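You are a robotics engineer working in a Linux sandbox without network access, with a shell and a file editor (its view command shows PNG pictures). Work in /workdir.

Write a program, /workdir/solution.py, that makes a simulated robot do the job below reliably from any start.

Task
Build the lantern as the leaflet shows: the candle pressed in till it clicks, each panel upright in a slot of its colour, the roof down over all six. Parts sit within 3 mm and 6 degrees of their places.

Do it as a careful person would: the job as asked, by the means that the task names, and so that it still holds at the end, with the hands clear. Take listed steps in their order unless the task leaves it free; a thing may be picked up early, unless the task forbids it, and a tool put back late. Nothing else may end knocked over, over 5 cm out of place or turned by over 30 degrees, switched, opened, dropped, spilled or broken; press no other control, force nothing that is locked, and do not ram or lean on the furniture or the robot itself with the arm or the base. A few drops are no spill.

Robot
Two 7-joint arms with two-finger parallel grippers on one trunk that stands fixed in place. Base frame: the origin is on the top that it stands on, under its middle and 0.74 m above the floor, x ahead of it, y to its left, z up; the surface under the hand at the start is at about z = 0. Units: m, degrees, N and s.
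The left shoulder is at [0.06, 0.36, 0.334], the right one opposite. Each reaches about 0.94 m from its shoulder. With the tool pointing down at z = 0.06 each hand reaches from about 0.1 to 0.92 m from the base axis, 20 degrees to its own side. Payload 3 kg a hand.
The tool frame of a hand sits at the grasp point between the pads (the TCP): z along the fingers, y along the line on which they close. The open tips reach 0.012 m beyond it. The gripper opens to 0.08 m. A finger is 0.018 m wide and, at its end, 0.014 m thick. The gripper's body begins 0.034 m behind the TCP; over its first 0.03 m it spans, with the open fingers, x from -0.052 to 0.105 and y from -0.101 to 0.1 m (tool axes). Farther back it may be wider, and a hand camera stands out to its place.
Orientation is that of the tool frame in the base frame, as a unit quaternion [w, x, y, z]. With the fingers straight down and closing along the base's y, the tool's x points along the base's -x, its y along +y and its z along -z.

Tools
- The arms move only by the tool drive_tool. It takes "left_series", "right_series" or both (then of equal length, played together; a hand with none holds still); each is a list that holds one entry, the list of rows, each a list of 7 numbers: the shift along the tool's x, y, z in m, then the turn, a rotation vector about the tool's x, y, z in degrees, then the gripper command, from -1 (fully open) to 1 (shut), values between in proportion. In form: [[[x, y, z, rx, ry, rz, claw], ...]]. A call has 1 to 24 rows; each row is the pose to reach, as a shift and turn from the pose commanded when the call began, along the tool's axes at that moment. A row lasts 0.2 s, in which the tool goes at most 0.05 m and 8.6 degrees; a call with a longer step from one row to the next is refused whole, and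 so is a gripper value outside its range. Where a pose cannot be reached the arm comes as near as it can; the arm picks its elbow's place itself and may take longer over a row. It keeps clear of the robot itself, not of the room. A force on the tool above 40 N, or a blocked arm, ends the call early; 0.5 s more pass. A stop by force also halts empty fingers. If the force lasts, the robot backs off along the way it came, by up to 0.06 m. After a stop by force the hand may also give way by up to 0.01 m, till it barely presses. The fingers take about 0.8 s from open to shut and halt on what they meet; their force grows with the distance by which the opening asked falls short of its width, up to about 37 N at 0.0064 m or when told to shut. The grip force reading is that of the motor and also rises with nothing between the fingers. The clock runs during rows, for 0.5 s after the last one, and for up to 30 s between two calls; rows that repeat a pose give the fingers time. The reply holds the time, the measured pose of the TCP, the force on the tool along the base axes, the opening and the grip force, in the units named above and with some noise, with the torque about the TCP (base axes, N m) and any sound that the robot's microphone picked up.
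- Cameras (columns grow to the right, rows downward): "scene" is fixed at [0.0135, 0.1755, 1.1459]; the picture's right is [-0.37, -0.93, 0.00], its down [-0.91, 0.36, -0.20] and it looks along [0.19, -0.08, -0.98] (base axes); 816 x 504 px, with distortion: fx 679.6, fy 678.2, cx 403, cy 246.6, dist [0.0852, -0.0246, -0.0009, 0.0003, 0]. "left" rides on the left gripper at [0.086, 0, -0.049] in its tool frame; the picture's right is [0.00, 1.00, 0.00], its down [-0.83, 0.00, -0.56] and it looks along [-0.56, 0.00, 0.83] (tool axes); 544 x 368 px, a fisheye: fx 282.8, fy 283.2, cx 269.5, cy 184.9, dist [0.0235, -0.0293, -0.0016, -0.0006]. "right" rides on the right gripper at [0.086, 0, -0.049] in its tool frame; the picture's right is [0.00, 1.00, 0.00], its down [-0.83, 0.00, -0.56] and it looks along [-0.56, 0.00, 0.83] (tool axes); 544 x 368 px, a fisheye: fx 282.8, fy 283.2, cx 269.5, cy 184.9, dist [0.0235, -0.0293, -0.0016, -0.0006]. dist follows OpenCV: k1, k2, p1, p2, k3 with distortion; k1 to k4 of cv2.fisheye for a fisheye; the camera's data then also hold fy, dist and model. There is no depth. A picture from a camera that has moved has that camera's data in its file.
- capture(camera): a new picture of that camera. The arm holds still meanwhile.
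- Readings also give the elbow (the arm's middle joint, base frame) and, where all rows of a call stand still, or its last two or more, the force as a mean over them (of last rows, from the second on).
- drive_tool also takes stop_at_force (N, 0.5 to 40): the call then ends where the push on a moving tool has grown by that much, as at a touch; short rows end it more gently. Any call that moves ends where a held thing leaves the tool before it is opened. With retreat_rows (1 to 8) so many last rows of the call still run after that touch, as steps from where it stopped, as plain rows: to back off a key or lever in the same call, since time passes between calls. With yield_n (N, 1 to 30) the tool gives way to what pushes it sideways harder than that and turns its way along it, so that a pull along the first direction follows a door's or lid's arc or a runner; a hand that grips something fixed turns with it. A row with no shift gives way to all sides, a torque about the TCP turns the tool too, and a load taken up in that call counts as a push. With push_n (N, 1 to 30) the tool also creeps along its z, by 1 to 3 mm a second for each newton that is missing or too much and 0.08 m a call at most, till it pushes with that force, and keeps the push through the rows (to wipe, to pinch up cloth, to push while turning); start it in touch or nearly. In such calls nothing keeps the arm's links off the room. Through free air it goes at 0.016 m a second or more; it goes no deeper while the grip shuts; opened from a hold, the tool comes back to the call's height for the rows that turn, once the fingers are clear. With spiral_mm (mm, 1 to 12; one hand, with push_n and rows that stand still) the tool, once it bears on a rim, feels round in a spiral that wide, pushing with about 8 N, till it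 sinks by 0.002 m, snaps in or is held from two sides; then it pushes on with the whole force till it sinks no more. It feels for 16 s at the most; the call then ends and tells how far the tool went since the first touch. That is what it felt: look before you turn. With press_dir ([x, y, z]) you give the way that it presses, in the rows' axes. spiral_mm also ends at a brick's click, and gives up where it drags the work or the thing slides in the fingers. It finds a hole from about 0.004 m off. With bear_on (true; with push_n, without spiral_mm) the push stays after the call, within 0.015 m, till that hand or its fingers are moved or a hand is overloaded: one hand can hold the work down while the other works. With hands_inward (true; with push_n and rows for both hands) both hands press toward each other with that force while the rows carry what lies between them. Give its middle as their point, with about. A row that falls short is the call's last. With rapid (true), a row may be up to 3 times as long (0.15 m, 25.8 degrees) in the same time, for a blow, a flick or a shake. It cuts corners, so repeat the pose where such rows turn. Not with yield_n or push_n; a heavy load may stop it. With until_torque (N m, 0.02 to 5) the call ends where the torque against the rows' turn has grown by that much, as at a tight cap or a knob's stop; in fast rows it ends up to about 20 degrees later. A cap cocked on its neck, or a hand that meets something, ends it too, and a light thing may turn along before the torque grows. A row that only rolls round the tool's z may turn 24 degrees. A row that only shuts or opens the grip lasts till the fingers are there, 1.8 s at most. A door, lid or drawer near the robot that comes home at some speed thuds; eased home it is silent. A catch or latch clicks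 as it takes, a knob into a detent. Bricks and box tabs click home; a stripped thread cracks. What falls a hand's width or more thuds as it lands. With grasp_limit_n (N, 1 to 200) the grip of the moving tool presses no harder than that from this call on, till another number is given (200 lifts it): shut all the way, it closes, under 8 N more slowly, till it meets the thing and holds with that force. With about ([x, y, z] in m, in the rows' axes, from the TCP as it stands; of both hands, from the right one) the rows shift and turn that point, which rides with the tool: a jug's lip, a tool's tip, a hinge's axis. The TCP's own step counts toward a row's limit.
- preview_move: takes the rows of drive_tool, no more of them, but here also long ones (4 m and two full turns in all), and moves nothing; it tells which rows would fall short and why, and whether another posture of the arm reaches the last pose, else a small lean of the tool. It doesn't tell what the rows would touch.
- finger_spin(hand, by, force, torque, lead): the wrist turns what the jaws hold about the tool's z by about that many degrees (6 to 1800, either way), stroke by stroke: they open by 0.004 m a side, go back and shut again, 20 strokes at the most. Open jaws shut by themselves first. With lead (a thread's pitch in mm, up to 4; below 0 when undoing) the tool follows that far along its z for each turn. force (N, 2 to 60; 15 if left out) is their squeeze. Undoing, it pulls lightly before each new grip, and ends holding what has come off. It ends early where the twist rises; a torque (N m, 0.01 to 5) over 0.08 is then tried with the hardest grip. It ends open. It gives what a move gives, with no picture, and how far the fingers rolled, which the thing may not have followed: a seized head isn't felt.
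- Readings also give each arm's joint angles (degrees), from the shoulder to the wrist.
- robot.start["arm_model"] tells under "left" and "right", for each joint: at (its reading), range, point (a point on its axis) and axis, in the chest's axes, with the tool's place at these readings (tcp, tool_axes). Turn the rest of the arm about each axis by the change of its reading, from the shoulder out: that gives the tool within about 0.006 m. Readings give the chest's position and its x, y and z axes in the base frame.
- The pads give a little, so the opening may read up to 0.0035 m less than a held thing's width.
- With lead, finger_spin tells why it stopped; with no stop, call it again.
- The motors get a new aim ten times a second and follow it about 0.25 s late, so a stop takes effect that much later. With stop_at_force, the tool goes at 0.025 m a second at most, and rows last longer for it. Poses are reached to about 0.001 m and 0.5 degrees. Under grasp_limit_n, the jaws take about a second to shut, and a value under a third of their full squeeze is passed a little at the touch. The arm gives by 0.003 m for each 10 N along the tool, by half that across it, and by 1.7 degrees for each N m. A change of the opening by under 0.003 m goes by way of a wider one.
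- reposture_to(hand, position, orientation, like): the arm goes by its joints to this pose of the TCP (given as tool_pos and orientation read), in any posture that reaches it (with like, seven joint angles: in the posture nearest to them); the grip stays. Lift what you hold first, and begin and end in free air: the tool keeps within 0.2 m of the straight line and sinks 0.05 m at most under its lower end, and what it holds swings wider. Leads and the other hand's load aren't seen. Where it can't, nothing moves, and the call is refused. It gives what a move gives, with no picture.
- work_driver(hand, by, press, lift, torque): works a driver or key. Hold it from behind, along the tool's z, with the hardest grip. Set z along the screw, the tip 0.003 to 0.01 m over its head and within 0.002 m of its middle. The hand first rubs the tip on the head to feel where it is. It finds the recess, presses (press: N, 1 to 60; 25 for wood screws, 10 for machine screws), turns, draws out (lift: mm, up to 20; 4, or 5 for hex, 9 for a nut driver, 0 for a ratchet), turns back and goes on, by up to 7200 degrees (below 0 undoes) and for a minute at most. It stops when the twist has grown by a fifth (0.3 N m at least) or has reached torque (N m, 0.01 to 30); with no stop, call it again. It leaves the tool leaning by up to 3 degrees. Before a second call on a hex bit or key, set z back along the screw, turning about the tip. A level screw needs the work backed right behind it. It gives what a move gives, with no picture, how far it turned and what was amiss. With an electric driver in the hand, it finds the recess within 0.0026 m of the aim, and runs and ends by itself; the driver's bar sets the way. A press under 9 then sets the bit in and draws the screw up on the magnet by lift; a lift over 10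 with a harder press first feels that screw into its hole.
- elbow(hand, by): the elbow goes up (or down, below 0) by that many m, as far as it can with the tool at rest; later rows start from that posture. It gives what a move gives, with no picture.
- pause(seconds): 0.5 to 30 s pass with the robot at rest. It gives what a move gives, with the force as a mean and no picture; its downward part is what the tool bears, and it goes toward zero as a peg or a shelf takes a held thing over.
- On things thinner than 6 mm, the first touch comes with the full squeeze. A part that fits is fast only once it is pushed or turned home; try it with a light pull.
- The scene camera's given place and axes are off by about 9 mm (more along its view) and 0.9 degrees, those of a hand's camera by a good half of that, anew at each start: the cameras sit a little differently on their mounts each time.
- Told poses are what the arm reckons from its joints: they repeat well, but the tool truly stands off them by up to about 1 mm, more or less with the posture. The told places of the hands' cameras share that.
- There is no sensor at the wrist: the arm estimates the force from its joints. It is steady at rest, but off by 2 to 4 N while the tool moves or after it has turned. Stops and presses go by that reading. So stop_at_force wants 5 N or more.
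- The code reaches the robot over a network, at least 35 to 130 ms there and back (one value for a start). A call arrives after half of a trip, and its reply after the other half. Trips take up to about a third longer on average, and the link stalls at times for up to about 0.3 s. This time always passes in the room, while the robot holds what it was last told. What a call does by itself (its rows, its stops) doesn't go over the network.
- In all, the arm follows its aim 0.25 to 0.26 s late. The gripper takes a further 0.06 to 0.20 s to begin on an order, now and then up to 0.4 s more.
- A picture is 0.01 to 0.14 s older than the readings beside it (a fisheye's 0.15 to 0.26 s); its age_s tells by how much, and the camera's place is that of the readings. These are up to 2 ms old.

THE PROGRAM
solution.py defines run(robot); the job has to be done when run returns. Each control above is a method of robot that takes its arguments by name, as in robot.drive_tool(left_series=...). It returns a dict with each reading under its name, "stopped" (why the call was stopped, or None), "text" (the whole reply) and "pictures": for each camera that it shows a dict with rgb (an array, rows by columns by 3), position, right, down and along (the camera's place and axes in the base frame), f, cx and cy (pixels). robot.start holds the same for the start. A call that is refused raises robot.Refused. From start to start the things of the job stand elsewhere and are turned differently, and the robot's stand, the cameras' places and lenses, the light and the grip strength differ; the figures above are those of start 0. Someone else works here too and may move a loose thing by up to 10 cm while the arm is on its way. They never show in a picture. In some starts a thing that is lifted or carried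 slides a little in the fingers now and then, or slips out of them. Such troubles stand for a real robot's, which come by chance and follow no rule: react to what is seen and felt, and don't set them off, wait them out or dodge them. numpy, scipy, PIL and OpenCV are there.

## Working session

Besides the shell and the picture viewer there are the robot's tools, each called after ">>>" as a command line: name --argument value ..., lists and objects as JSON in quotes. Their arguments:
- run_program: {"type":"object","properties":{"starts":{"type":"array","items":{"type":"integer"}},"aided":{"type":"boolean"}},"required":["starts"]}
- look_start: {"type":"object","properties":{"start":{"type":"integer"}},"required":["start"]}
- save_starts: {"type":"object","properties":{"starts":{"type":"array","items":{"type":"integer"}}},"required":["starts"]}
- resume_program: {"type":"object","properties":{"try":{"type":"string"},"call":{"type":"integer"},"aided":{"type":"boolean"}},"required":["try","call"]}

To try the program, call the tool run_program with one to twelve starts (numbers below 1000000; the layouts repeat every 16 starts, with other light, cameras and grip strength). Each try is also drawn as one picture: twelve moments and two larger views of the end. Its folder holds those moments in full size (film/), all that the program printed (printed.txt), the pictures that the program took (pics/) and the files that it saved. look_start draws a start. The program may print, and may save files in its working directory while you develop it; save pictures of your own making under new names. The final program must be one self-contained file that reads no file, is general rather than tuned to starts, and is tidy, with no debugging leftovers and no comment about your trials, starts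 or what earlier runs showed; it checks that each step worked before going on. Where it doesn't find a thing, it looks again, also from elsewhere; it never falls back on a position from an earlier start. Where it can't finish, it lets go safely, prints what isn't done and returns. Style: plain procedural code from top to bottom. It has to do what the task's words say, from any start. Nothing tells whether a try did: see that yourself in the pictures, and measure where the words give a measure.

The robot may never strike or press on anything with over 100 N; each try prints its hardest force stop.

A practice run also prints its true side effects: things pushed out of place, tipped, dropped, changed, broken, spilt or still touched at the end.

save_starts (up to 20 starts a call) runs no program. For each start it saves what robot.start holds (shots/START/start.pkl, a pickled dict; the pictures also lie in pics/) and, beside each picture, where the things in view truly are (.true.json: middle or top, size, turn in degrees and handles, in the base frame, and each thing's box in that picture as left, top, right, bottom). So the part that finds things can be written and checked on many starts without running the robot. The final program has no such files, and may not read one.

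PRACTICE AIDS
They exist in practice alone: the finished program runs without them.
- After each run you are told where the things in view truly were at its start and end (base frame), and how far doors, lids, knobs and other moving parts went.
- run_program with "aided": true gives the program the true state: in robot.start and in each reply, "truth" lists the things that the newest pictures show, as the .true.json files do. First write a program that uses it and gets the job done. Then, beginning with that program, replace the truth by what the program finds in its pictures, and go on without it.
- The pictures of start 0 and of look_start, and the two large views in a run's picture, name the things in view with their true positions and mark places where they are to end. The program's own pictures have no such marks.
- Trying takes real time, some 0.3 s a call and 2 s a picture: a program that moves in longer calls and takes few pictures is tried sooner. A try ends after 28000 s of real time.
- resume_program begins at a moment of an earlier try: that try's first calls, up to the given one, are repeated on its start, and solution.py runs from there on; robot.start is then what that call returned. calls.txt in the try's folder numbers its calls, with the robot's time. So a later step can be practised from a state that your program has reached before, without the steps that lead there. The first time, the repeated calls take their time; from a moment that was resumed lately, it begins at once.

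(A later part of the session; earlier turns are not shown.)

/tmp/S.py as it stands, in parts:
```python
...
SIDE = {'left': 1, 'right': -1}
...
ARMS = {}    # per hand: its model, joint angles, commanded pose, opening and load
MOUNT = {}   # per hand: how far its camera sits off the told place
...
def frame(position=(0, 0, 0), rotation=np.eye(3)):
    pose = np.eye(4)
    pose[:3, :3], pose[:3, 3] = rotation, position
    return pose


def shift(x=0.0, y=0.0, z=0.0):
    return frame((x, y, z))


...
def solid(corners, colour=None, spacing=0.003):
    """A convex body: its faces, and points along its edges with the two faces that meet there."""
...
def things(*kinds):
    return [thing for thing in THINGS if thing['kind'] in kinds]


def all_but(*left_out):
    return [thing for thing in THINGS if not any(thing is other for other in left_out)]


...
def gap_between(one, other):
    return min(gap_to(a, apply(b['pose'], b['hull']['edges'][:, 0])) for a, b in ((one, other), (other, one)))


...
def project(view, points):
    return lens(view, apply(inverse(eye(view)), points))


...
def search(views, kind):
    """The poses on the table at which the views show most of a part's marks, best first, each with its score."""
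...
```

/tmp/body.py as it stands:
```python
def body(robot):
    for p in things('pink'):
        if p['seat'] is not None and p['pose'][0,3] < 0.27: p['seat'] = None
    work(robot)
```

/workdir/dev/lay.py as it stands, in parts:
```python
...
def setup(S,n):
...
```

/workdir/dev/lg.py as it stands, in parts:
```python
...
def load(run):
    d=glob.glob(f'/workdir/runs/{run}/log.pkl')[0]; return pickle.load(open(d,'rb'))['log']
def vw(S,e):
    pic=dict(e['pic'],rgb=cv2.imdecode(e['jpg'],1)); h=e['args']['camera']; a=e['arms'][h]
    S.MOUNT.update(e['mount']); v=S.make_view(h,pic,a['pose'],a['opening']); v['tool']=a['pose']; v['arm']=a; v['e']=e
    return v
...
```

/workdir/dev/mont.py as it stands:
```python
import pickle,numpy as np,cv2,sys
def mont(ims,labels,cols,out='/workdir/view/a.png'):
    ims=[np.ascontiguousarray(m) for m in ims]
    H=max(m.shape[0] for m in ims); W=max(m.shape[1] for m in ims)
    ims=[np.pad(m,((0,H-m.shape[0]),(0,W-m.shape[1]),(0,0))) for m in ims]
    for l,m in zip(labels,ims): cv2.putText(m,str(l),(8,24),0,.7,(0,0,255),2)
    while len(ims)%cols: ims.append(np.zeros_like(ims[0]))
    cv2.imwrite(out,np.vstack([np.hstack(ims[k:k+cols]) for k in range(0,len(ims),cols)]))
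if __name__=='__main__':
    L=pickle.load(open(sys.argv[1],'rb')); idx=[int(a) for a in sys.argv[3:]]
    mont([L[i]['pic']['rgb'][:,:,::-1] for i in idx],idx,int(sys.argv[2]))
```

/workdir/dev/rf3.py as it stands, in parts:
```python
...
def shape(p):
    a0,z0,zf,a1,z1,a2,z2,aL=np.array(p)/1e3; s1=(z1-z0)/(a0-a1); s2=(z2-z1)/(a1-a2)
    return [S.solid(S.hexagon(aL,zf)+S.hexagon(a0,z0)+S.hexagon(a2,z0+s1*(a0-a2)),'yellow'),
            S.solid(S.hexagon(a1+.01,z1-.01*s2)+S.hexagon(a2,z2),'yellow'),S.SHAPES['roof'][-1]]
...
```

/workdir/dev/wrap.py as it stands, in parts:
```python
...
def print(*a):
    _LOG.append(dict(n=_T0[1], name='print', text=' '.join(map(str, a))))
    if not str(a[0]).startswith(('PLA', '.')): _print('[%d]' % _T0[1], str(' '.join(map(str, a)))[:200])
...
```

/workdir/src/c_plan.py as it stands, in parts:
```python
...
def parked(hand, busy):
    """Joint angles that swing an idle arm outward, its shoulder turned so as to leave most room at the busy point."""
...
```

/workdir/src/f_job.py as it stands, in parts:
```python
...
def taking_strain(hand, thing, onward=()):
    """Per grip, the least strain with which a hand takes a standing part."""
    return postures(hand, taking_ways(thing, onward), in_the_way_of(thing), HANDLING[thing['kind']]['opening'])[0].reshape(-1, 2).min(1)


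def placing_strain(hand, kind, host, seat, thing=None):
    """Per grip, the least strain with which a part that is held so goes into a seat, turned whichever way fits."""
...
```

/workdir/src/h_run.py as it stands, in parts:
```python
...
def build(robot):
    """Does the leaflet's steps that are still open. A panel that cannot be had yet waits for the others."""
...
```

```bash
cd /workdir; ls runs | tr '\n' ' '; cat dev/mock.py; cat dev/res.py; cat dev/b5.py; head -c 1500 truth16.txt
```

```text
002_start0 003_start0 004_start0 005_start0 006_start0 007_start2 007_start3 008_start3 009_start3 010_start3 011_start3 012_start2 013_start3 014_start2 015_start2 016_start1 016_start10 016_start4 016_start5 016_start6 016_start7 017_start0 018_start0 018_start15 018_start4 018_start5 018_start8 018_start9 019_start11 019_start12 019_start13 019_start2 019_start3 019_start6 020_start11 020_start12 020_start14 020_start2 020_start6 020_start7 021_start11 022_start100 022_start101 022_start102 022_start103 022_start104 022_start105 023_start101 024_start106 024_start107 024_start108 024_start109 024_start110 024_start111 025_start101 026_start101 027_start110 028_start112 028_start113 028_start114 028_start115 028_start116 028_start117 029_start112 030_start118 030_start119 030_start120 030_start121 030_start122 030_start128 031_start119 032_start119 033_start123 033_start124 033_start125 033_start126 033_start127 033_start129 from lib import *; from lay import *
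import time,copy
from scipy.spatial.transform import Rotation as R
class Refused(Exception): pass
class Mock:
    """Kinematic stand-in: the world is the program's own belief."""
    Refused=Refused
    def __init__(s,S,n,mod=None):
        s.S=S; s.start=setup(S,n)
        if mod: mod(S)
        s.world=list(S.THINGS); s.q={h:np.array(s.start[h+'_joint angles']) for h in S.HANDS}; s.open={h:.08 for h in S.HANDS}
        s.calls=0; s.pics=0; s.clock=0; s.mingap=1; s.width=0
    def reply(s,stopped=None,text=''):
        r=dict(stopped=stopped,text=text); s.calls+=1
        if s.calls>1500: raise SystemExit('calls')
        for h in s.S.HANDS:
            T=s.S.forward(h,s.q[h])[0][0]; x,y,z,w=R.from_matrix(T[:3,:3]).as_quat()
            r.update({h+'_tool_pos':T[:3,3],h+'_orientation':[w,x,y,z],h+'_joint angles':s.q[h],h+'_opening':s.open[h],h+'_ft_force':[0,0,0]})
        return r
    def pause(s,seconds): s.clock+=seconds; return s.reply()
    def capture(s,camera): s.pics+=1; return dict(pictures={camera:None})
    def reposture_to(s,hand,position,orientation,like):
        s.clock+=.9+np.abs(np.array(like)-s.q[hand]).max()/35; s.q[hand]=np.array(like); return s.reply()
    def drive_tool(s,left_series=None,right_series=None,stop_at_force=None,**k):
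        S=s.S; h='left' if left_series else 'right'; rows=(left_series or right_series)[0]; assert 1<=len(rows)<=24
        T0=S.forward(h,s.q[h])[0][0]; prev=np.zeros(6); s.clock+=.5+.2*len(rows); t=S.ARMS[h]['load']
        for row in rows:
            d=np.array(row[:6])-prev; prev=np.array(row[:6]); assert np.linalg.norm(d[:3])<=.05 and np.linalg.norm(d[3:])<=8.6,(d,)
            G=T0@S.frame(row[:3],R.from_rotvec(row[3:6],degrees=True).as_matrix())
            if t and stop_at_force:
                P=G@t['in_hand']; z=S.apply(P,t['hull']['corners'])[:,2].min() if t['kind']!='roof' else P[2,3]
                over=[w['kind'] for w in S.things('base','holder') if S.gap_to(w,[*P[:2,3],.01])<0]
                floor=0 if not over else .111 if t['kind']=='roof' else .006
                if z<floor-.0015:
                    s.q[h]=S.solve(h,S.shift(z=floor-z)@G,s.q[h][None],15)[0][0]; return s.reply('force','heard: snap')
            q,ok=S.solve(h,G,s.q[h][None],15); s.q[h]=q[0]
            if not ok[0]: return s.reply()
            want=.04*(1-row[6]); s.open[h]=want if want>1e-6 else (t['width'] if t else s.width)-.0005
        return s.reply()
def trial(S,n,mod=None,quiet=False):
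    m=Mock(S,n,mod); out=[]
    S.print=lambda *a: out.append(' '.join(map(str,a)))
    S.make_view=lambda hand,*a: dict(hand=hand,fingers=[])
    def find(views):
        S.THINGS[:]=m.world; return []
    S.find_things=find
    def fit(views,shape,pose,*a,calibrate=None,**k):
        if calibrate: S.MOUNT[calibrate]=np.ones(6)*1e-9
        return pose,np.ones(len(views))
    if not hasattr(S,'_close'): S._close=S.close_on
    def close(robot,hand,thing,grip,width): m.width=width; S._close(robot,hand,thing,grip,width)
    S.close_on=close
    S.measure_panel=lambda view,tool,thing:(tool@thing['in_hand'],1)
    S.fit=fit; t=time.time(); S.run(m)
    built=sum(t['seat'] is not None for t in S.THINGS)
    if not quiet: print(n,'built',built,'calls',m.calls,'pics',m.pics,'clock %.0f cpu %.0f'%(m.clock,time.time()-t),' '.join('{%s}'%o[10:] if 'drag' in o else o.split()[-2][0]+o.split()[-1] for o in out if o.startswith('PLAN')),[o for o in out if not o.startswith(('PLA','.'))],flush=True)
    return built,out
if __name__=='__main__':
    S=build()
    for n in map(int,sys.argv[1:]): trial(S,n)
# usage: res.py RUN CAPTURE body.py [limit]  -> solution.py that restores the program's state at that capture and runs body(robot)
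from lg import *
import base64,subprocess
L=load(sys.argv[1]); n=int(sys.argv[2]); e=cap(L,n)
blob=base64.b64encode(pickle.dumps(dict(arms=e['arms'],mount=e['mount'],things=e['things']))).decode()
open('/tmp/extra.py','w').write('''

def _restore(robot):
    import base64, pickle
    s = pickle.loads(base64.b64decode(%r))
    THINGS.clear(); MOUNT.update(s['mount']); ARMS.update(s['arms'])
    for t in s['things']:
        x = add_thing(t['kind'], t['pose'], None if t['kind'] in SHAPES else [solid(t['corners'], spacing=9)])
        x.update({k: v for k, v in t.items() if k != 'corners'})
    for a in ARMS.values():
        if a['load']:
            x = min(things(a['load']['kind']), key=lambda t: distance(t['pose'], a['pose'] @ a['load']['in_hand']))
            x.update(in_hand=a['load']['in_hand'], width=a['load']['width']); x['grip'] = a['load'].get('grip'); x['grip'] = min(grips_for(x['kind'])[0], key=lambda g: angle(g, inverse(x['in_hand']))) if x['grip'] is None else x['grip']; a['load'] = x
''' % blob + open(sys.argv[3]).read() + '''
def run(robot):
    _restore(robot); body(robot)
''')
subprocess.run(['./mk.sh',sys.argv[4] if len(sys.argv)>4 else '800','/tmp/extra.py'])
def body(robot):
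    HOMES[:] = [h['pose'] for h in things('holder')]
    things('roof')[0]['seat'] = None
    print('done', work(robot))
    rise(robot)
--- 0
   battery candle [0.157, -0.108, 0.02] [0.038, 0.038, 0.039] -159.0 
   candle carton [0.64, 0.485, 0.035] [0.16, 0.12, 0.07] -84.0 
   green panel [0.25, 0.287, 0.064] [0.054, 0.004, 0.115] -88.0 
   green panel [0.374, 0.426, 0.064] [0.054, 0.004, 0.115] -89.0 
   lantern base [0.354, 0.045, 0.012] [0.152, 0.132, 0.023] -178.0 
   lantern roof [0.337, -0.39, 0.034] [0.159, 0.138, 0.068] 140.0 
   leaflet [0.603, 0.053, 0.133] [0.42, 0.193, 0.265] -87.0 
   orange panel [0.247, 0.373, 0.064] [0.054, 0.004, 0.115] -88.0 
   orange panel [0.378, 0.254, 0.064] [0.054, 0.004, 0.115] -89.0 
   panel holder [0.25, 0.287, 0.012] [0.25, 0.056, 0.023] -88.0 
   panel holder [0.376, 0.34, 0.012] [0.25, 0.056, 0.023] -89.0 
   pink panel [0.252, 0.201, 0.064] [0.054, 0.004, 0.115] -88.0 
   pink panel [0.376, 0.34, 0.064] [0.054, 0.004, 0.115] -89.0 
--- 1
   battery candle [0.298, -0.474, 0.02] [0.038, 0.038, 0.039] -98.0 
   candle carton [0.59, 0.335, 0.035] [0.16, 0.12, 0.07] -84.0 
   green panel [0.139, 0.089, 0.064] [0.054, 0.004, 0.115] -90.0 
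   green panel [0.291, 0.244, 0.064] [0.054, 0.004, 0.115] -85.0 
   lantern base [0.27, -0.077, 0.012] [0.152, 0.132, 0.023] 100.0 
   lantern kit carton [0.58, -0.595, 0.075] [0.24, 0.16, 0.15] -94.0 
   lantern roof [0.231, -0.32, 0.034] [0.159, 0.138, 0.068] -148.0 
   leaflet [0.558, -0.16, 0.133] [0.42, 0.193, 0.265] -91.0 
   orange panel [0.138, 0.175, 0.064] [0.054, 0.004, 0.115] -90.0 
   orange panel [0.306, 0.073, 0.064
```

```bash
cd /workdir/dev; cat pr1.py pr2.py; cat lay.py; ls /workdir/runs/017_start0; python - <<'E'
import pickle,re,numpy as np
o=pickle.load(open('/workdir/runs/017_start0/prev.pkl','rb'))
print(len(o)); print(o[0]['text'][:1500]); print(o[5]['text'][:1500])
E
```

```text
from lg import *
out=[]
for d in sorted(glob.glob('/workdir/runs/0[12]*/log.pkl')):
    r=d.split('/')[-2]
    try: L=load(r)
    except Exception as x: continue
    for i,e in enumerate(L):
        if e['name']=='capture' and 'arms' in e and not e['arms'][e['args']['camera']]['load'] and .012<e['arms'][e['args']['camera']]['opening']<.019:
            f=[f for f in L[i+1:i+3] if f['n']==e['n'] and f['name']=='fit' and f['kind'] and f['kind'][0] in('pink','green','orange') and len(f['shares'])==1]
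            if f:
                e=dict(e); e['arms']={h:{k:v for k,v in a.items() if k in('pose','opening','load')} for h,a in e['arms'].items()}
                e.pop('reply',None); out.append((r,e,f[0]))
pickle.dump(out,open('placed.pkl','wb')); print(len(out))
from lg import *
from scipy.spatial.transform import Rotation as R
S=build('abcdef'); H=pickle.load(open('placed.pkl','rb')); A=[]
FR=np.array(eval(sys.argv[1]))
for i,(r,e,f) in enumerate(H):
    restore(S,e); v=vw(S,e); th=min(S.things(f['kind'][0]),key=lambda t:S.distance(t['pose'],f['before']))
    if th['seat'] is None: continue
    try: S.locate(v,S.things('base')[0])
    except S.Trouble as t: print(i,t); continue
    G=[th['pose']@S.shift(z=z) for z in (0,.006,.012)]
    P,sh=S.best_fit(v,th['shape'],G,S.all_but(th),FR,None); d=S.inverse(th['pose'])@P
    a=np.r_[S.apply(d,[0,0,.0575])*1e3-[0,0,57.5],R.from_matrix(d[:3,:3]).as_rotvec(degrees=True),sh]; A.append(a)
    if np.abs(a[:3]).max()>2.2 or np.abs(a[3:6]).max()>2.5 or sh<.5: print(i,r,e['n'],a.round(1),f['shares'].round(2))
A=np.array(A); print(len(A),'median',np.median(A,0),'\np90',np.percentile(np.abs(A),90,axis=0))
import re,pickle,numpy as np
def layouts():
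    out={}
    for l in open('/workdir/truth16.txt'):
        if l.startswith('---'): cur=out.setdefault(int(l[3:]),[]); continue
        m=re.match(r'\s*(.*?) (\[.*?\]) (\[.*?\]) (\S+)',l)
        cur.append((m[1],eval(m[2]),eval(m[3]),float(m[4])))
    return out
def setup(S,n):
    s=pickle.load(open(f'/workdir/shots/{n}/start.pkl','rb'))
    S.THINGS.clear()
    for h in S.HANDS: S.ARMS[h]=dict(model=S.load_model(h,s),joints=np.array(s[h+'_joint angles']),opening=0.08,load=None,shunned=[])
    for name,c,size,yaw in layouts()[n]:
        T=S.shift(c[0],c[1],0)@S.turn('z',yaw)
        if 'carton' in name: S.add_thing('carton',T,[S.box((-size[0]/2,-size[1]/2,0),(size[0]/2,size[1]/2,size[2]),spacing=1)])
        elif 'leaflet' in name: S.add_thing('leaflet',T@S.turn('z',90)@S.shift(-.0965))
        elif name.endswith('panel'): S.add_thing(name.split()[0],T@S.shift(z=.006))
        else: S.add_thing(name.split()[1],T)
    for p in S.things(*S.COLOURS):
        mates=[q for q in S.things(*S.COLOURS) if q is not p and S.distance(p['pose'],q['pose'])<.09 and abs((S.inverse(p['pose'])@q['pose'])[1,3])<.005]
        if len(mates)==2 and not any(S.distance(h['pose'],p['pose'])<.02 for h in S.things('holder')): S.add_thing('holder',p['pose']@S.shift(z=-.006))
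    return s
calls.txt
film
film.png
log.pkl
pics
prev.pkl
printed.txt
solution.py
264
right hand would fall short: row 1, 2, 3, 4, 5, 6, 7, 8, 9, 10, 11, 18, 19, 20, 21, 22, 23, 24 (row 1: the arm would meet the other arm; short by 0.085 m and 7.0 degrees; no clear posture reaches the last pose from here)
right hand would fall short: row 1, 2, 3, 4, 5, 6, 7, 8, 9, 10, 11, 12, 13, 14, 15, 16, 19, 22, 23, 24 (row 1: joint 2, 4 at its end (1 is at the shoulder); short by 0.086 m and 4.0 degrees; no clear posture reaches the last pose from here)
```

```bash
cd /workdir/dev; python lg.py 033_start123 pics 2 67 79 92 105
```

```text
(no output)
```

View /workdir/view/a.png

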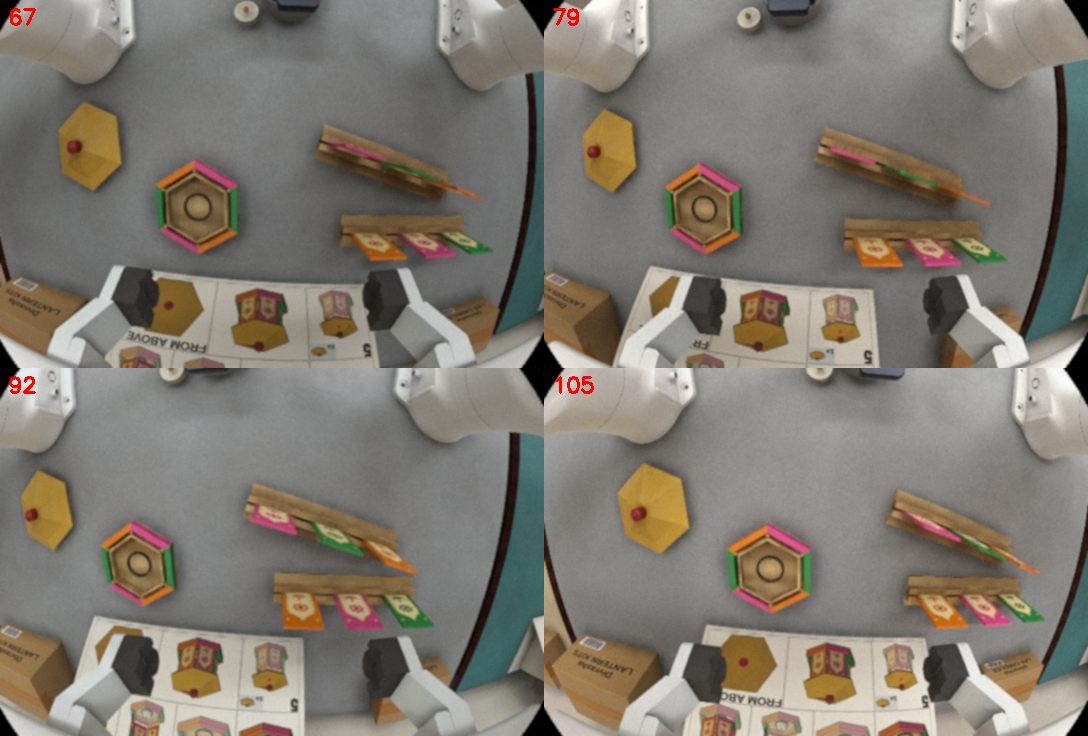

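```bash
cd /workdir/dev; cat > m1.py <<'E'
from lg import *
S=build()
# find captures in which the mast foot is well in view
out=[]
for d in sorted(glob.glob('/workdir/runs/03[03]*/log.pkl'))+sorted(glob.glob('/workdir/runs/028*/log.pkl')):
    r=d.split('/')[-2]; L=load(r)
    for e in L:
        if e['name']=='capture' and e['mount'][e['args']['camera']].any():
            v=dict(e['pic'],hand=e['args']['camera']); S.MOUNT.update(e['mount'])
            from scipy.spatial.transform import Rotation as R
            v['told']=S.frame(v['position'],R.from_matrix(np.array([v[k] for k in('right','down','along')]).T).as_matrix())
            px=S.project(v,np.array([[0,0,0.05],[0.0,0,0],[0,0,.13]]))
            if ((px>20)&(px<[520,300])).all() and np.linalg.norm(px-[270,185],axis=1).max()<270: out.append((np.linalg.norm(v['position']-[0,0,.05]),r,e))
out.sort(key=lambda o:o[0]); print(len(out))
ims=[];lab=[]
for dist,r,e in out[:: max(1,len(out)//6)][:6]:
    v=vw(S,e); im=cv2.resize(np.clip(v['image'][:,:,::-1]*1.3,0,255).astype(np.uint8),None,fx=4,fy=4,interpolation=cv2.INTER_CUBIC)
    for part,c in zip(S.MAST,[(0,255,0),(255,255,0),(0,0,255)]):
        cs=part['corners'].copy(); cs[:,2]=np.clip(cs[:,2],0,.2)
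        p=S.solid(cs,spacing=.005)
        for q in S.project(v,p['edges'][:,0]): cv2.circle(im,tuple(int(x) for x in (q+.5)*4),1,c,-1)
    c=(S.project(v,np.array([0,0,.05]))*4).astype(int); x0=np.clip(c[0]-320,0,im.shape[1]-640); y0=np.clip(c[1]-250,0,im.shape[0]-500)
    ims.append(im[y0:y0+500,x0:x0+640]); lab.append(f'{r} {e["n"]}'); print(r,e['n'],v['position'])
mont(ims,lab,3)
E
python m1.py
```

```text
11
028_start116 306 [0.117 0.117 0.216]
028_start116 298 [0.118 0.118 0.216]
030_start118 238 [0.322 0.064 0.238]
030_start121 309 [ 0.41  -0.034  0.257]
030_start120 267 [ 0.415 -0.018  0.256]
028_start114 397 [ 0.426 -0.109  0.261]
```

View /workdir/view/a.png

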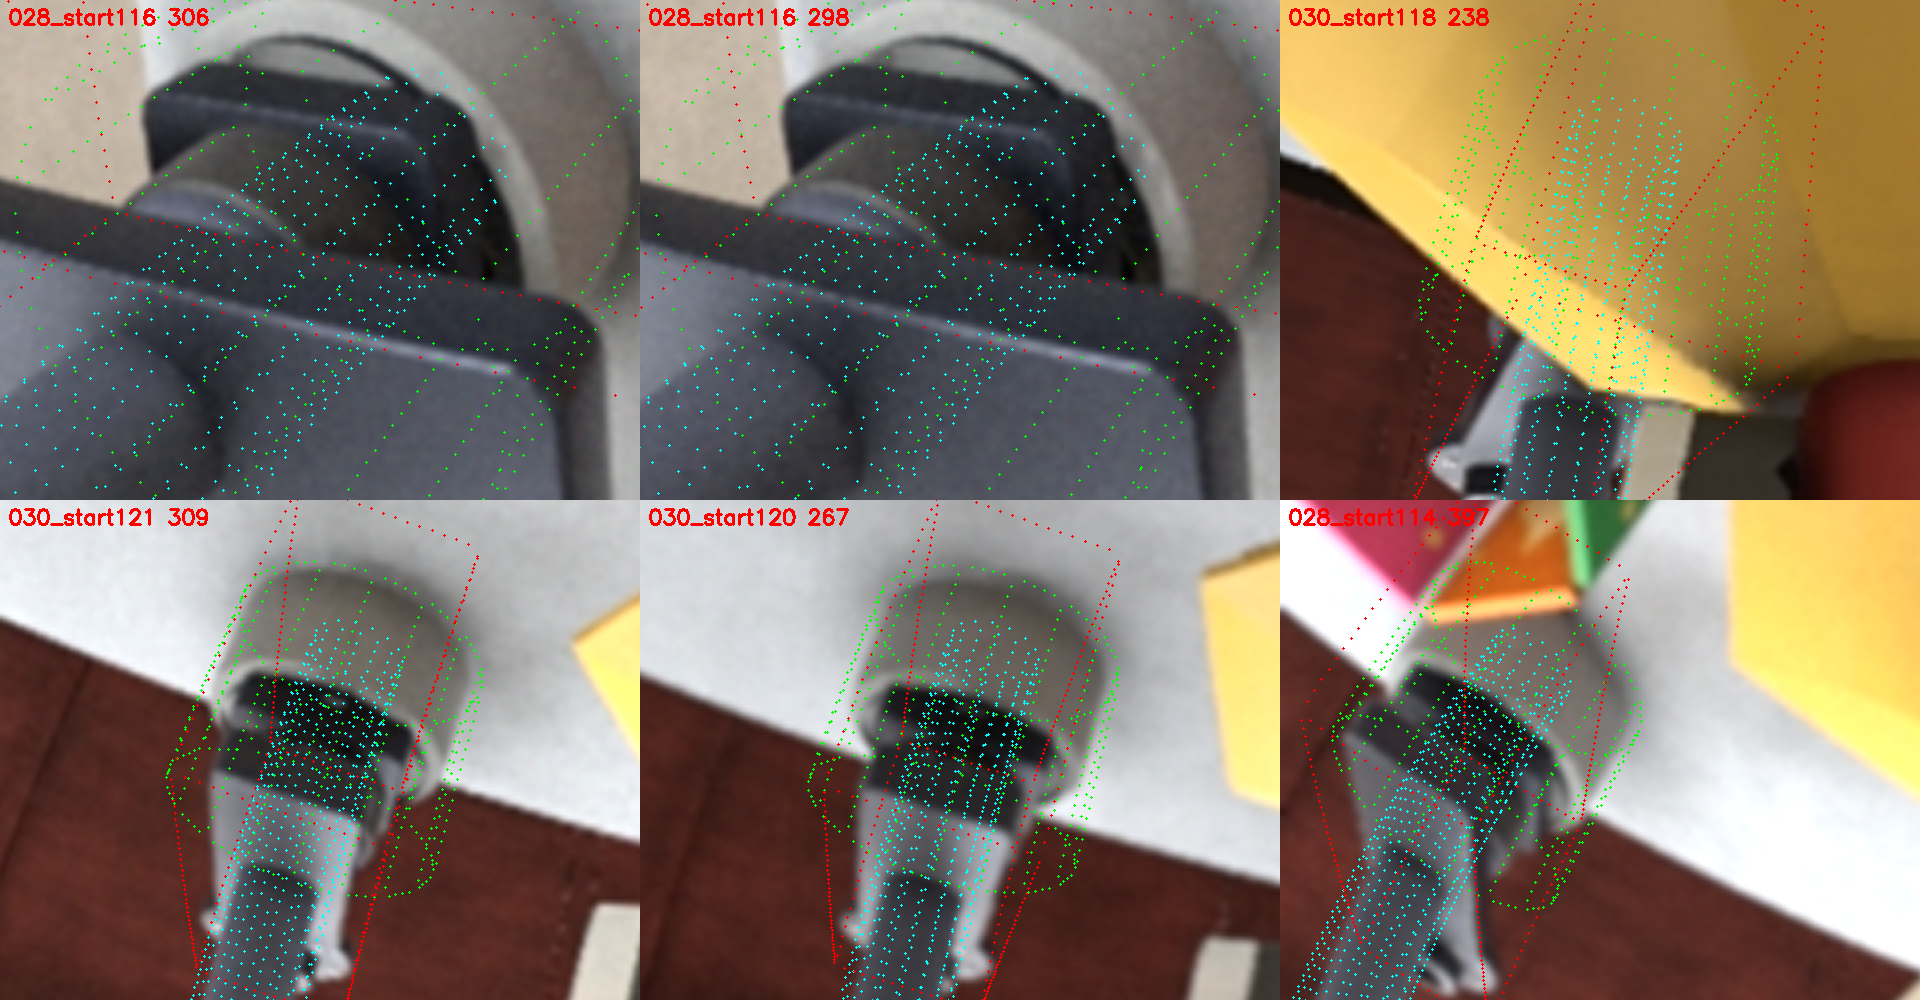

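```bash
cd /workdir/dev; nproc; cat > m2.py <<'E'
# how often is a moved candle / roof out of reach?
from lib import *; from lay import *
import time
S=build(); rng=np.random.default_rng(0); out=[]
for n in map(int,sys.argv[1:]):
    setup(S,n)
    for h in S.HANDS: S.ARMS[h]['joints']=S.parked(h,np.array([.4,0,0]))
    for kind,rad in (('candle',.019),('roof',.075)):
        t=S.things(kind)[0]; home=t['pose']; seat=[s for k,s in S.STEPS if k==kind][0]
        placing={h:S.placing_strain(h,kind,S.things('base')[0],seat,t) for h in S.HANDS}
        bad=[];N=0
        for r in (.05,.08,.1):
            for a in range(0,360,30):
                t['pose']=S.shift(r*np.cos(np.radians(a)),r*np.sin(np.radians(a)))@home; x,y=t['pose'][:2,3]
                if np.hypot(x,y)<.055+rad or np.hypot(x-.06,abs(y)-.36)<.085+rad or any(S.gap_between(t,o)<.005 for o in S.all_but(t)): continue
                N+=1
                hs=sorted(S.HANDS,key=lambda h:-S.SIDE[h]*y)
                if not any(np.isfinite((S.taking_strain(h,t)+placing[h]).min()) for h in hs): bad.append((round(x,3),round(y,3))); out.append((n,kind,x,y))
        t['pose']=home
        print(n,kind,home[:2,3],len(bad),'/',N,[(float(a),float(b)) for a,b in bad],flush=True)
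pickle.dump(out,open(f'/tmp/bad{sys.argv[1]}.pkl','wb'))
E
export OMP_NUM_THREADS=1; (timeout 560 python m2.py 0 1 2 3 4 5 6 7 > /tmp/a1.txt 2>&1 & timeout 560 python m2.py 8 9 10 11 12 13 14 15 > /tmp/a2.txt 2>&1; wait); cat /tmp/a1.txt /tmp/a2.txt
```

```text
2
0 candle [ 0.157 -0.108] 3 / 36 [(0.107, -0.021), (0.07, -0.058), (0.057, -0.108)]
0 roof [ 0.337 -0.39 ] 0 / 36 []
1 candle [ 0.298 -0.474] 1 / 33 [(0.211, -0.424)]
1 roof [ 0.231 -0.32 ] 0 / 21 []
2 candle [0.395 0.01 ] 1 / 21 [(0.395, 0.11)]
2 roof [ 0.179 -0.23 ] 0 / 22 []
3 candle [ 0.442 -0.395] 1 / 32 [(0.542, -0.395)]
3 roof [ 0.256 -0.431] 0 / 26 []
4 candle [ 0.417 -0.058] 0 / 30 []
4 roof [ 0.312 -0.322] 0 / 35 []
5 candle [ 0.083 -0.162] 18 / 35 [(0.058, -0.119), (0.04, -0.137), (0.033, -0.162), (0.04, -0.187), (0.058, -0.205), (0.083, -0.212), (0.043, -0.093), (0.014, -0.122), (0.003, -0.162), (0.014, -0.202), (0.043, -0.231), (0.083, -0.242), (0.083, -0.062), (0.033, -0.075), (-0.004, -0.112), (-0.017, -0.162), (-0.004, -0.212), (0.033, -0.249)]
5 roof [ 0.29 -0.43] 0 / 33 []
6 candle [ 0.163 -0.175] 2 / 34 [(0.076, -0.225), (0.113, -0.262)]
6 roof [ 0.404 -0.539] 0 / 31 []
7 candle [ 0.244 -0.388] 6 / 34 [(0.201, -0.413), (0.175, -0.348), (0.164, -0.388), (0.175, -0.428), (0.204, -0.457), (0.157, -0.438)]
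7 roof [ 0.416 -0.585] 0 / 30 []
8 candle [ 0.355 -0.167] 0 / 25 []
8 roof [ 0.242 -0.463] 0 / 29 []
9 candle [ 0.329 -0.05 ] 0 / 35 []
9 roof [ 0.351 -0.458] 0 / 35 []
10 candle [ 0.416 -0.458] 0 / 36 []
10 roof [ 0.221 -0.428] 0 / 24 []
11 candle [ 0.127 -0.077] 8 / 34 [(0.102, -0.034), (0.084, -0.052), (0.087, -0.008), (0.047, -0.077), (0.058, -0.117), (0.077, 0.01), (0.027, -0.077), (0.04, -0.127)]
11 roof [ 0.245 -0.355] 0 / 23 []
12 candle [ 0.376 -0.333] 0 / 35 []
12 roof [ 0.254 -0.474] 0 / 31 []
13 candle [ 0.172 -0.025] 4 / 33 [(0.103, 0.015), (0.092, -0.025), (0.085, 0.025), (0.072, -0.025)]
13 roof [ 0.217 -0.394] 0 / 20 []
14 candle [ 0.206 -0.256] 3 / 26 [(0.126, -0.256), (0.166, -0.325), (0.106, -0.256)]
14 roof [ 0.359 -0.457] 0 / 35 []
15 candle [ 0.132 -0.223] 12 / 24 [(0.089, -0.198), (0.089, -0.248), (0.107, -0.266), (0.132, -0.273), (0.157, -0.266), (0.063, -0.183), (0.052, -0.223), (0.172, -0.292), (0.082, -0.136), (0.045, -0.173), (0.032, -0.223), (0.182, -0.31)]
15 roof [ 0.221 -0.515] 0 / 32 []
```

```bash
cd /workdir/dev; ls /tmp/bad*.pkl; python - <<'E'
import pickle,re,numpy as np,collections
o=pickle.load(open('/workdir/runs/017_start0/prev.pkl','rb'))
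c=collections.Counter()
for e in o:
    m=re.search(r'\(row (\d+): ([^;]*);',e['text'])
    if m: c[re.sub(r'\d','',m[2])]+=1
print(c)
for e in o:
    m=re.search(r'\(row (\d+): ([^;]*);',e['text'])
    if m and 'joint' not in m[2] and 'other arm' not in m[2]:
        P=e['poses'][int(m[1])-1]; print(e['hand'],m[1],m[2],P[:3,3].round(3),'x',P[:3,0].round(2),'z',P[:3,2].round(2))
E
grep -h "is not where it was" /workdir/runs/*/printed.txt | sort | uniq -c | sort -rn | head -40
```

```text
/tmp/bad0.pkl
/tmp/bad8.pkl
Counter({"the arm would meet the robot's body": 130, 'the arm would meet the other arm': 55, 'joint  at its end ( is at the shoulder)': 35, 'joint ,  at its end ( is at the shoulder)': 28, 'the arm is stretched': 2, 'joint , ,  at its end ( is at the shoulder)': 1})
right 7 the arm would meet the robot's body [ 0.265 -0.281  0.25 ] x [-0.94 -0.34 -0.  ] z [ 0.  0. -1.]
right 10 the arm would meet the robot's body [0.188 0.028 0.11 ] x [-0.78  0.42 -0.47] z [ 0.41 -0.22 -0.88]
right 19 the arm would meet the robot's body [ 0.099 -0.014  0.07 ] x [-0.93  0.37 -0.  ] z [ 0. -0. -1.]
right 24 the arm would meet the robot's body [ 0.05  -0.002  0.07 ] x [-0.77 -0.43  0.47] z [-0.41 -0.23 -0.88]
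right 9 the arm would meet the robot's body [0.07 0.16 0.03] x [-1.   -0.02 -0.  ] z [ 0.  0. -1.]
right 24 the arm would meet the robot's body [0.047 0.018 0.11 ] x [-0.88 -0.1   0.47] z [-0.47 -0.06 -0.88]
right 1 the arm would meet the robot's body [ 0.338 -0.389  0.25 ] x [-0.88 -0.03 -0.47] z [ 0.47  0.01 -0.88]
right 1 the arm would meet the robot's body [ 0.075 -0.27   0.11 ] x [-0.9  -0.35 -0.26] z [ 0.24  0.09 -0.97]
right 1 the arm would meet the robot's body [ 0.212 -0.183  0.11 ] x [-0.91 -0.34 -0.26] z [ 0.24  0.09 -0.97]
right 1 the arm would meet the robot's body [0.175 0.219 0.07 ] x [-0.91  0.42 -0.  ] z [ 0. -0. -1.]
right 24 the arm would meet the robot's body [0.027 0.042 0.16 ] x [-0.94  0.22  0.26] z [-0.25  0.06 -0.97]
right 22 the arm would meet the robot's body [0.068 0.018 0.25 ] x [-0.98 -0.18 -0.  ] z [ 0.  0. -1.]
right 15 the arm would meet the robot's body [0.196 0.325 0.16 ] x [-0.65 -0.6   0.47] z [-0.35 -0.32 -0.88]
right 8 the arm would meet the robot's body [ 0.27  -0.374  0.25 ] x [-0.18 -0.95  0.26] z [-0.05 -0.25 -0.97]
right 20 the arm would meet the robot's body [ 0.084 -0.033  0.16 ] x [-0.32 -0.95 -0.  ] z [ 0.  0. -1.]
right 9 the arm would meet the robot's body [0.234 0.261 0.03 ] x [-0.83 -0.49 -0.26] z [ 0.22  0.13 -0.97]
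right 20 the arm would meet the robot's body [ 0.088 -0.021  0.16 ] x [-0.37 -0.93 -0.  ] z [ 0.  0. -1.]
right 1 the arm would meet the robot's body [0.13  0.248 0.07 ] x [-0.19 -0.95 -0.26] z [ 0.05  0.25 -0.97]
right 24 the arm would meet the robot's body [0.05  0.006 0.07 ] x [-0.66 -0.59  0.47] z [-0.35 -0.31 -0.88]
right 9 the arm would meet the robot's body [ 0.254 -0.311  0.03 ] x [-0.83 -0.56 -0.  ] z [ 0.  0. -1.]
right 16 the arm would meet the robot's body [ 0.121 -0.047  0.03 ] x [-0.34 -0.94 -0.  ] z [ 0.  0. -1.]
right 13 the arm would meet the robot's body [0.166 0.24  0.11 ] x [-0.16 -0.95 -0.26] z [ 0.04  0.26 -0.97]
right 10 the arm would meet the robot's body [0.23  0.275 0.07 ] x [-0.59 -0.76  0.26] z [-0.16 -0.2  -0.97]
right 24 the arm would meet the robot's body [ 0.043 -0.026  0.25 ] x [-0.03 -0.97 -0.26] z [ 0.01  0.26 -0.97]
right 9 the arm would meet the robot's body [0.216 0.235 0.03 ] x [-0.73 -0.68 -0.  ] z [ 0.  0. -1.]
right 23 the arm would meet the robot's body [0.06  0.001 0.07 ] x [-0.59 -0.65  0.47] z [-0.32 -0.35 -0.88]
right 9 the arm would meet the robot's body [ 0.15  -0.181  0.03 ] x [ 0.17 -0.87 -0.47] z [-0.09  0.46 -0.88]
right 17 the arm would meet the robot's body [ 0.084 -0.086  0.03 ] x [ 0.35 -0.81  0.47] z [ 0.19 -0.43 -0.88]
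right 7 the arm would meet the robot's body [ 0.194 -0.185  0.25 ] x [ 0.64 -0.72 -0.26] z [-0.17  0.19 -0.97]
right 14 the arm would meet the robot's body [0.2   0.306 0.03 ] x [ 0.83 -0.55 -0.  ] z [-0.  0. -1.]
right 1 the arm would meet the robot's body [ 0.066 -0.08   0.07 ] x [ 0.63 -0.62  0.47] z [ 0.33 -0.33 -0.88]
right 20 the arm would meet the robot's body [0.082 0.037 0.16 ] x [ 0.39 -0.92 -0.  ] z [-0.  0. -1.]
right 18 the arm would meet the robot's body [0.068 0.087 0.16 ] x [ 0.61 -0.79 -0.  ] z [-0.  0. -1.]
right 19 the arm would meet the robot's body [0.072 0.07  0.07 ] x [ 0.45 -0.89 -0.  ] z [-0.  0. -1.]
right 18 the arm would meet the robot's body [ 0.11  -0.007  0.07 ] x [ 0.13 -0.99 -0.  ] z [-0.  0. -1.]
right 20 the arm would meet the robot's body [0.088 0.016 0.03 ] x [ 0.74 -0.68 -0.  ] z [-0.  0. -1.]
right 1 the arm would meet the robot's body [0.078 0.081 0.03 ] x [ 0.52 -0.82  0.26] z [ 0.14 -0.22 -0.97]
right 9 the arm would meet the robot's body [ 0.168 -0.191  0.03 ] x [ 0.54 -0.8  -0.26] z [-0.15  0.21 -0.97]
right 1 the arm would meet the robot's body [ 0.043 -0.277  0.25 ] x [ 0.89 -0.38 -0.26] z [-0.24  0.1  -0.97]
right 15 the arm would meet the robot's body [0.14  0.245 0.03 ] x [ 0.85 -0.45 -0.26] z [-0.23  0.12 -0.97]
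right 24 the arm would meet the robot's body [0.043 0.026 0.11 ] x [ 0.94 -0.35 -0.  ] z [-0.  0. -1.]
right 24 the arm would meet the robot's body [ 0.05  -0.005  0.11 ] x [ 0.92  0.39 -0.  ] z [-0. -0. -1.]
right 1 the arm would meet the robot's body [ 0.042 -0.277  0.11 ] x [ 0.79 -0.39  0.47] z [ 0.42 -0.21 -0.88]
right 2 the arm would meet the robot's body [ 0.33  -0.376  0.16 ] x [ 0.97 -0.23 -0.  ] z [-0.  0. -1.]
right 24 the arm would meet the robot's body [0.049 0.008 0.11 ] x [ 1. -0. -0.] z [-0.  0. -1.]
right 14 the arm would meet the robot's body [ 0.21  -0.372  0.25 ] x [ 0.53  0.71 -0.47] z [-0.28 -0.38 -0.88]
right 10 the arm would meet the robot's body [0.177 0.21  0.11 ] x [ 0.59  0.81 -0.  ] z [-0. -0. -1.]
right 21 the arm would meet the robot's body [0.073 0.032 0.03 ] x [ 0.83  0.56 -0.  ] z [-0. -0. -1.]
right 1 the arm would meet the robot's body [ 0.218 -0.175  0.03 ] x [ 0.43  0.9  -0.  ] z [-0. -0. -1.]
right 1 the arm would meet the robot's body [ 0.328 -0.279  0.03 ] x [ 0.18  0.98 -0.  ] z [-0. -0. -1.]
right 8 the arm would meet the robot's body [ 0.268 -0.332  0.03 ] x [ 0.72  0.64 -0.26] z [-0.19 -0.17 -0.97]
right 1 the arm would meet the robot's body [ 0.276 -0.182  0.07 ] x [ 0.48  0.88 -0.  ] z [-0. -0. -1.]
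right 23 the arm would meet the robot's body [0.06  0.007 0.25 ] x [ 0.23  0.97 -0.  ] z [-0. -0. -1.]
right 1 the arm would meet the robot's body [ 0.159 -0.23   0.11 ] x [0.59 0.77 0.26] z [ 0.16  0.21 -0.97]
right 23 the arm would meet the robot's body [ 0.06 -0.    0.16] x [0.82 0.51 0.26] z [ 0.22  0.14 -0.97]
right 1 the arm would meet the robot's body [ 0.339 -0.384  0.03 ] x [0.17 0.87 0.47] z [ 0.09  0.46 -0.88]
right 19 the arm would meet the robot's body [ 0.098 -0.018  0.03 ] x [ 0.58  0.77 -0.26] z [-0.16 -0.21 -0.97]
right 19 the arm would meet the robot's body [ 0.064 -0.077  0.16 ] x [ 0.55  0.69 -0.47] z [-0.29 -0.37 -0.88]
right 1 the arm would meet the robot's body [0.066 0.08  0.07 ] x [-0.4   0.88 -0.26] z [ 0.11 -0.24 -0.97]
right 14 the arm would meet the robot's body [0.074 0.211 0.07 ] x [-0.75  0.47  0.47] z [-0.4   0.25 -0.88]
right 1 the arm would meet the robot's body [0.326 0.274 0.03 ] x [-0.22  0.94 -0.26] z [ 0.06 -0.25 -0.97]
right 1 the arm would meet the robot's body [ 0.189 -0.111  0.11 ] x [-0.05  0.88 -0.47] z [ 0.02 -0.47 -0.88]
right 5 the arm would meet the robot's body [0.235 0.195 0.07 ] x [-0.16  0.99 -0.  ] z [ 0. -0. -1.]
right 21 the arm would meet the robot's body [ 0.078 -0.019  0.03 ] x [-0.72  0.65  0.26] z [-0.19  0.17 -0.97]
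right 22 the arm would meet the robot's body [0.069 0.013 0.16 ] x [-0.79  0.61 -0.  ] z [ 0. -0. -1.]
right 1 the arm would meet the robot's body [0.334 0.301 0.25 ] x [-0.17  0.98 -0.  ] z [ 0. -0. -1.]
right 7 the arm would meet the robot's body [0.215 0.203 0.07 ] x [-0.8   0.55 -0.26] z [ 0.21 -0.15 -0.97]
left 1 the arm would meet the robot's body [0.078 0.081 0.07 ] x [-0.86  0.22 -0.47] z [ 0.46 -0.11 -0.88]
left 11 the arm would meet the robot's body [ 0.071 -0.18   0.03 ] x [-0.86 -0.19  0.47] z [-0.46 -0.1  -0.88]
left 1 the arm would meet the robot's body [ 0.154 -0.096  0.16 ] x [-0.8  -0.36 -0.47] z [ 0.43  0.19 -0.88]
left 16 the arm would meet the robot's body [ 0.105 -0.076  0.03 ] x [-0.96 -0.29 -0.  ] z [ 0.  0. -1.]
left 9 the arm would meet the robot's body [ 0.101 -0.164  0.07 ] x [-0.95  0.3  -0.  ] z [ 0. -0. -1.]
left 1 the arm would meet the robot's body [ 0.166 -0.101  0.03 ] x [-0.82 -0.34 -0.47] z [ 0.43  0.18 -0.88]
left 10 the arm would meet the robot's body [0.128 0.182 0.03 ] x [-0.87 -0.16  0.47] z [-0.46 -0.09 -0.88]
left 16 the arm would meet the robot's body [ 0.11  -0.069  0.03 ] x [-0.93  0.24 -0.26] z [ 0.25 -0.07 -0.97]
left 14 the arm would meet the robot's body [ 0.177 -0.267  0.11 ] x [-1.    0.03 -0.  ] z [ 0. -0. -1.]
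left 19 the arm would meet the robot's body [0.096 0.029 0.11 ] x [-1.  0. -0.] z [ 0. -0. -1.]
left 19 the arm would meet the robot's body [0.085 0.053 0.03 ] x [-0.99 -0.11 -0.  ] z [ 0.  0. -1.]
left 1 the arm would meet the robot's body [0.077 0.08  0.11 ] x [-0.78  0.41 -0.47] z [ 0.42 -0.22 -0.88]
left 15 the arm would meet the robot's body [0.14  0.001 0.16 ] x [-0.7  -0.67 -0.26] z [ 0.19  0.18 -0.97]
left 13 the arm would meet the robot's body [ 0.133 -0.089  0.25 ] x [-0.37 -0.93 -0.  ] z [ 0.  0. -1.]
left 1 the arm would meet the robot's body [ 0.185 -0.21   0.07 ] x [-0.83 -0.56 -0.  ] z [ 0.  0. -1.]
left 1 the arm would meet the robot's body [ 0.081 -0.268  0.03 ] x [-0.82 -0.58 -0.  ] z [ 0.  0. -1.]
left 2 the arm would meet the robot's body [ 0.19  -0.192  0.25 ] x [-0.28 -0.96 -0.  ] z [ 0.  0. -1.]
left 1 the arm would meet the robot's body [ 0.125 -0.088  0.07 ] x [-0.09 -1.   -0.  ] z [ 0.  0. -1.]
left 1 the arm would meet the robot's body [ 0.069 -0.08   0.16 ] x [-0.16 -0.87  0.47] z [-0.08 -0.46 -0.88]
left 1 the arm would meet the robot's body [ 0.218 -0.175  0.25 ] x [-0.01 -1.   -0.  ] z [ 0.  0. -1.]
left 15 the arm would meet the robot's body [ 0.14  -0.001  0.03 ] x [-0.19 -0.98 -0.  ] z [ 0.  0. -1.]
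left 9 the arm would meet the robot's body [ 0.163 -0.189  0.07 ] x [-0.73 -0.68 -0.  ] z [ 0.  0. -1.]
left 21 the arm would meet the robot's body [ 0.075 -0.027  0.11 ] x [-0.85 -0.53 -0.  ] z [ 0.  0. -1.]
left 1 the arm would meet the robot's body [ 0.084 -0.081  0.16 ] x [-0.72 -0.69 -0.  ] z [ 0.  0. -1.]
left 14 the arm would meet the robot's body [ 0.135 -0.066  0.07 ] x [-0.36 -0.93 -0.  ] z [ 0.  0. -1.]
left 1 the arm would meet the robot's body [0.098 0.083 0.11 ] x [-0.37 -0.8  -0.47] z [ 0.2   0.43 -0.88]
left 1 the arm is stretched [ 0.338 -0.39   0.11 ] x [ 0.1  -0.96 -0.26] z [-0.03  0.26 -0.97]
left 11 the arm would meet the robot's body [ 0.105 -0.186  0.07 ] x [ 0.   -0.97  0.26] z [ 0.   -0.26 -0.97]
left 1 the arm would meet the robot's body [0.174 0.104 0.07 ] x [ 0.16 -0.95  0.26] z [ 0.04 -0.26 -0.97]
left 24 the arm would meet the robot's body [ 0.04 -0.03  0.07] x [ 0.74 -0.62 -0.26] z [-0.2   0.17 -0.97]
left 21 the arm would meet the robot's body [0.077 0.023 0.07 ] x [ 0.47 -0.75 -0.47] z [-0.25  0.4  -0.88]
left 7 the arm would meet the robot's body [0.214 0.052 0.25 ] x [ 0.2  -0.86  0.47] z [ 0.11 -0.46 -0.88]
left 22 the arm would meet the robot's body [ 0.065 -0.026  0.11 ] x [ 0.12 -0.96 -0.26] z [-0.03  0.26 -0.97]
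left 23 the arm would meet the robot's body [ 0.044 -0.04   0.07 ] x [ 0.12 -0.99 -0.  ] z [-0.  0. -1.]
left 12 the arm would meet the robot's body [0.227 0.33  0.16 ] x [ 0.54 -0.7  -0.47] z [-0.29  0.37 -0.88]
left 1 the arm would meet the robot's body [0.093 0.082 0.03 ] x [ 0.76 -0.65 -0.  ] z [-0.  0. -1.]
left 2 the arm would meet the robot's body [0.322 0.293 0.16 ] x [ 0.3  -0.95 -0.  ] z [-0.  0. -1.]
left 1 the arm would meet the robot's body [0.311 0.236 0.07 ] x [ 0.68 -0.73 -0.  ] z [-0.  0. -1.]
left 16 the arm would meet the robot's body [ 0.13  -0.006  0.03 ] x [ 0.35 -0.9   0.26] z [ 0.09 -0.24 -0.97]
left 1 the arm would meet the robot's body [0.34  0.368 0.25 ] x [ 0.87 -0.17  0.47] z [ 0.46 -0.09 -0.88]
left 1 the arm is stretched [ 0.338 -0.392  0.25 ] x [ 0.89 -0.46 -0.  ] z [-0.  0. -1.]
left 24 the arm would meet the robot's body [ 0.049 -0.008  0.03 ] x [ 0.81 -0.35 -0.47] z [-0.43  0.19 -0.88]
left 10 the arm would meet the robot's body [ 0.176 -0.209  0.03 ] x [ 0.87 -0.42 -0.26] z [-0.23  0.11 -0.97]
left 22 the arm would meet the robot's body [0.062 0.033 0.07 ] x [ 0.78 -0.41 -0.47] z [-0.42  0.22 -0.88]
left 9 the arm would meet the robot's body [ 0.128 -0.172  0.03 ] x [ 1.   -0.05 -0.  ] z [-0.  0. -1.]
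left 20 the arm would meet the robot's body [ 0.085 -0.03   0.16 ] x [ 0.14  0.96 -0.26] z [-0.04 -0.26 -0.97]
left 22 the arm would meet the robot's body [ 0.063 -0.031  0.25 ] x [ 0.04  1.   -0.  ] z [-0. -0. -1.]
left 11 the arm would meet the robot's body [0.11  0.187 0.25 ] x [0.76 0.45 0.47] z [ 0.4   0.24 -0.88]
left 23 the arm would meet the robot's body [0.058 0.016 0.07 ] x [ 0.44  0.77 -0.47] z [-0.23 -0.41 -0.88]
left 19 the arm would meet the robot's body [ 0.047 -0.089  0.03 ] x [ 0.18  0.86 -0.47] z [-0.09 -0.46 -0.88]
left 23 the arm would meet the robot's body [0.043 0.041 0.25 ] x [0.08 0.96 0.26] z [ 0.02  0.26 -0.97]
left 11 the arm would meet the robot's body [ 0.24  -0.357  0.03 ] x [ 0.48  0.88 -0.  ] z [-0. -0. -1.]
left 22 the arm would meet the robot's body [ 0.056 -0.042  0.25 ] x [0.13 0.87 0.47] z [ 0.07  0.46 -0.88]
left 15 the arm would meet the robot's body [ 0.086 -0.111  0.07 ] x [-0.33  0.82 -0.47] z [ 0.18 -0.44 -0.88]
left 24 the arm would meet the robot's body [ 0.049 -0.009  0.25 ] x [-0.25  0.97 -0.  ] z [ 0. -0. -1.]
left 22 the arm would meet the robot's body [ 0.061 -0.034  0.07 ] x [-0.13  0.96  0.26] z [-0.03  0.26 -0.97]
left 18 the arm would meet the robot's body [0.093 0.058 0.03 ] x [-0.83  0.56 -0.  ] z [ 0. -0. -1.]
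left 21 the arm would meet the robot's body [ 0.067 -0.044  0.25 ] x [-0.04  0.88 -0.47] z [ 0.02 -0.47 -0.88]
left 14 the arm would meet the robot's body [0.201 0.309 0.25 ] x [-0.42  0.78  0.47] z [-0.22  0.41 -0.88]
left 10 the arm would meet the robot's body [ 0.16  -0.198  0.07 ] x [-0.58  0.81 -0.  ] z [ 0. -0. -1.]
left 1 the arm would meet the robot's body [0.045 0.276 0.25 ] x [-0.67  0.57  0.47] z [-0.36  0.3  -0.88]
left 12 the arm would meet the robot's body [0.16  0.222 0.25 ] x [-0.63  0.73  0.26] z [-0.17  0.2  -0.97]
left 5 the arm would meet the robot's body [0.117 0.127 0.07 ] x [-0.4   0.88 -0.26] z [ 0.11 -0.24 -0.97]
left 11 the arm would meet the robot's body [0.236 0.324 0.03 ] x [-0.39  0.92 -0.  ] z [ 0. -0. -1.]
left 12 the arm would meet the robot's body [0.216 0.292 0.25 ] x [-0.47  0.85  0.26] z [-0.12  0.23 -0.97]
      2 [45] the candle is not where it was
      1 [97] the candle is not where it was
      1 [78] the roof is not where it was
      1 [76] the green panel is not where it was
      1 [74] the candle is not where it was
      1 [70] the candle is not where it was
      1 [60] the candle is not where it was
      1 [56] the candle is not where it was
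      1 [55] the candle is not where it was
      1 [43] the candle is not where it was
      1 [377] the pink panel is not where it was
      1 [351] the pink panel is not where it was
      1 [324] the pink panel is not where it was
      1 [298] the pink panel is not where it was
      1 [271] the pink panel is not where it was
      1 [233] the roof is not where it was
      1 [233] the pink panel is not where it was
      1 [216] the pink panel is not where it was
      1 [172] the pink panel is not where it was
      1 [163] the candle is not where it was
      1 [133] the candle is not where it was
      1 [131] the green panel is not where it was
      1 [11] the base is not where it was
      1 [110] the candle is not where it was
      1 [104] the candle is not where it was
```

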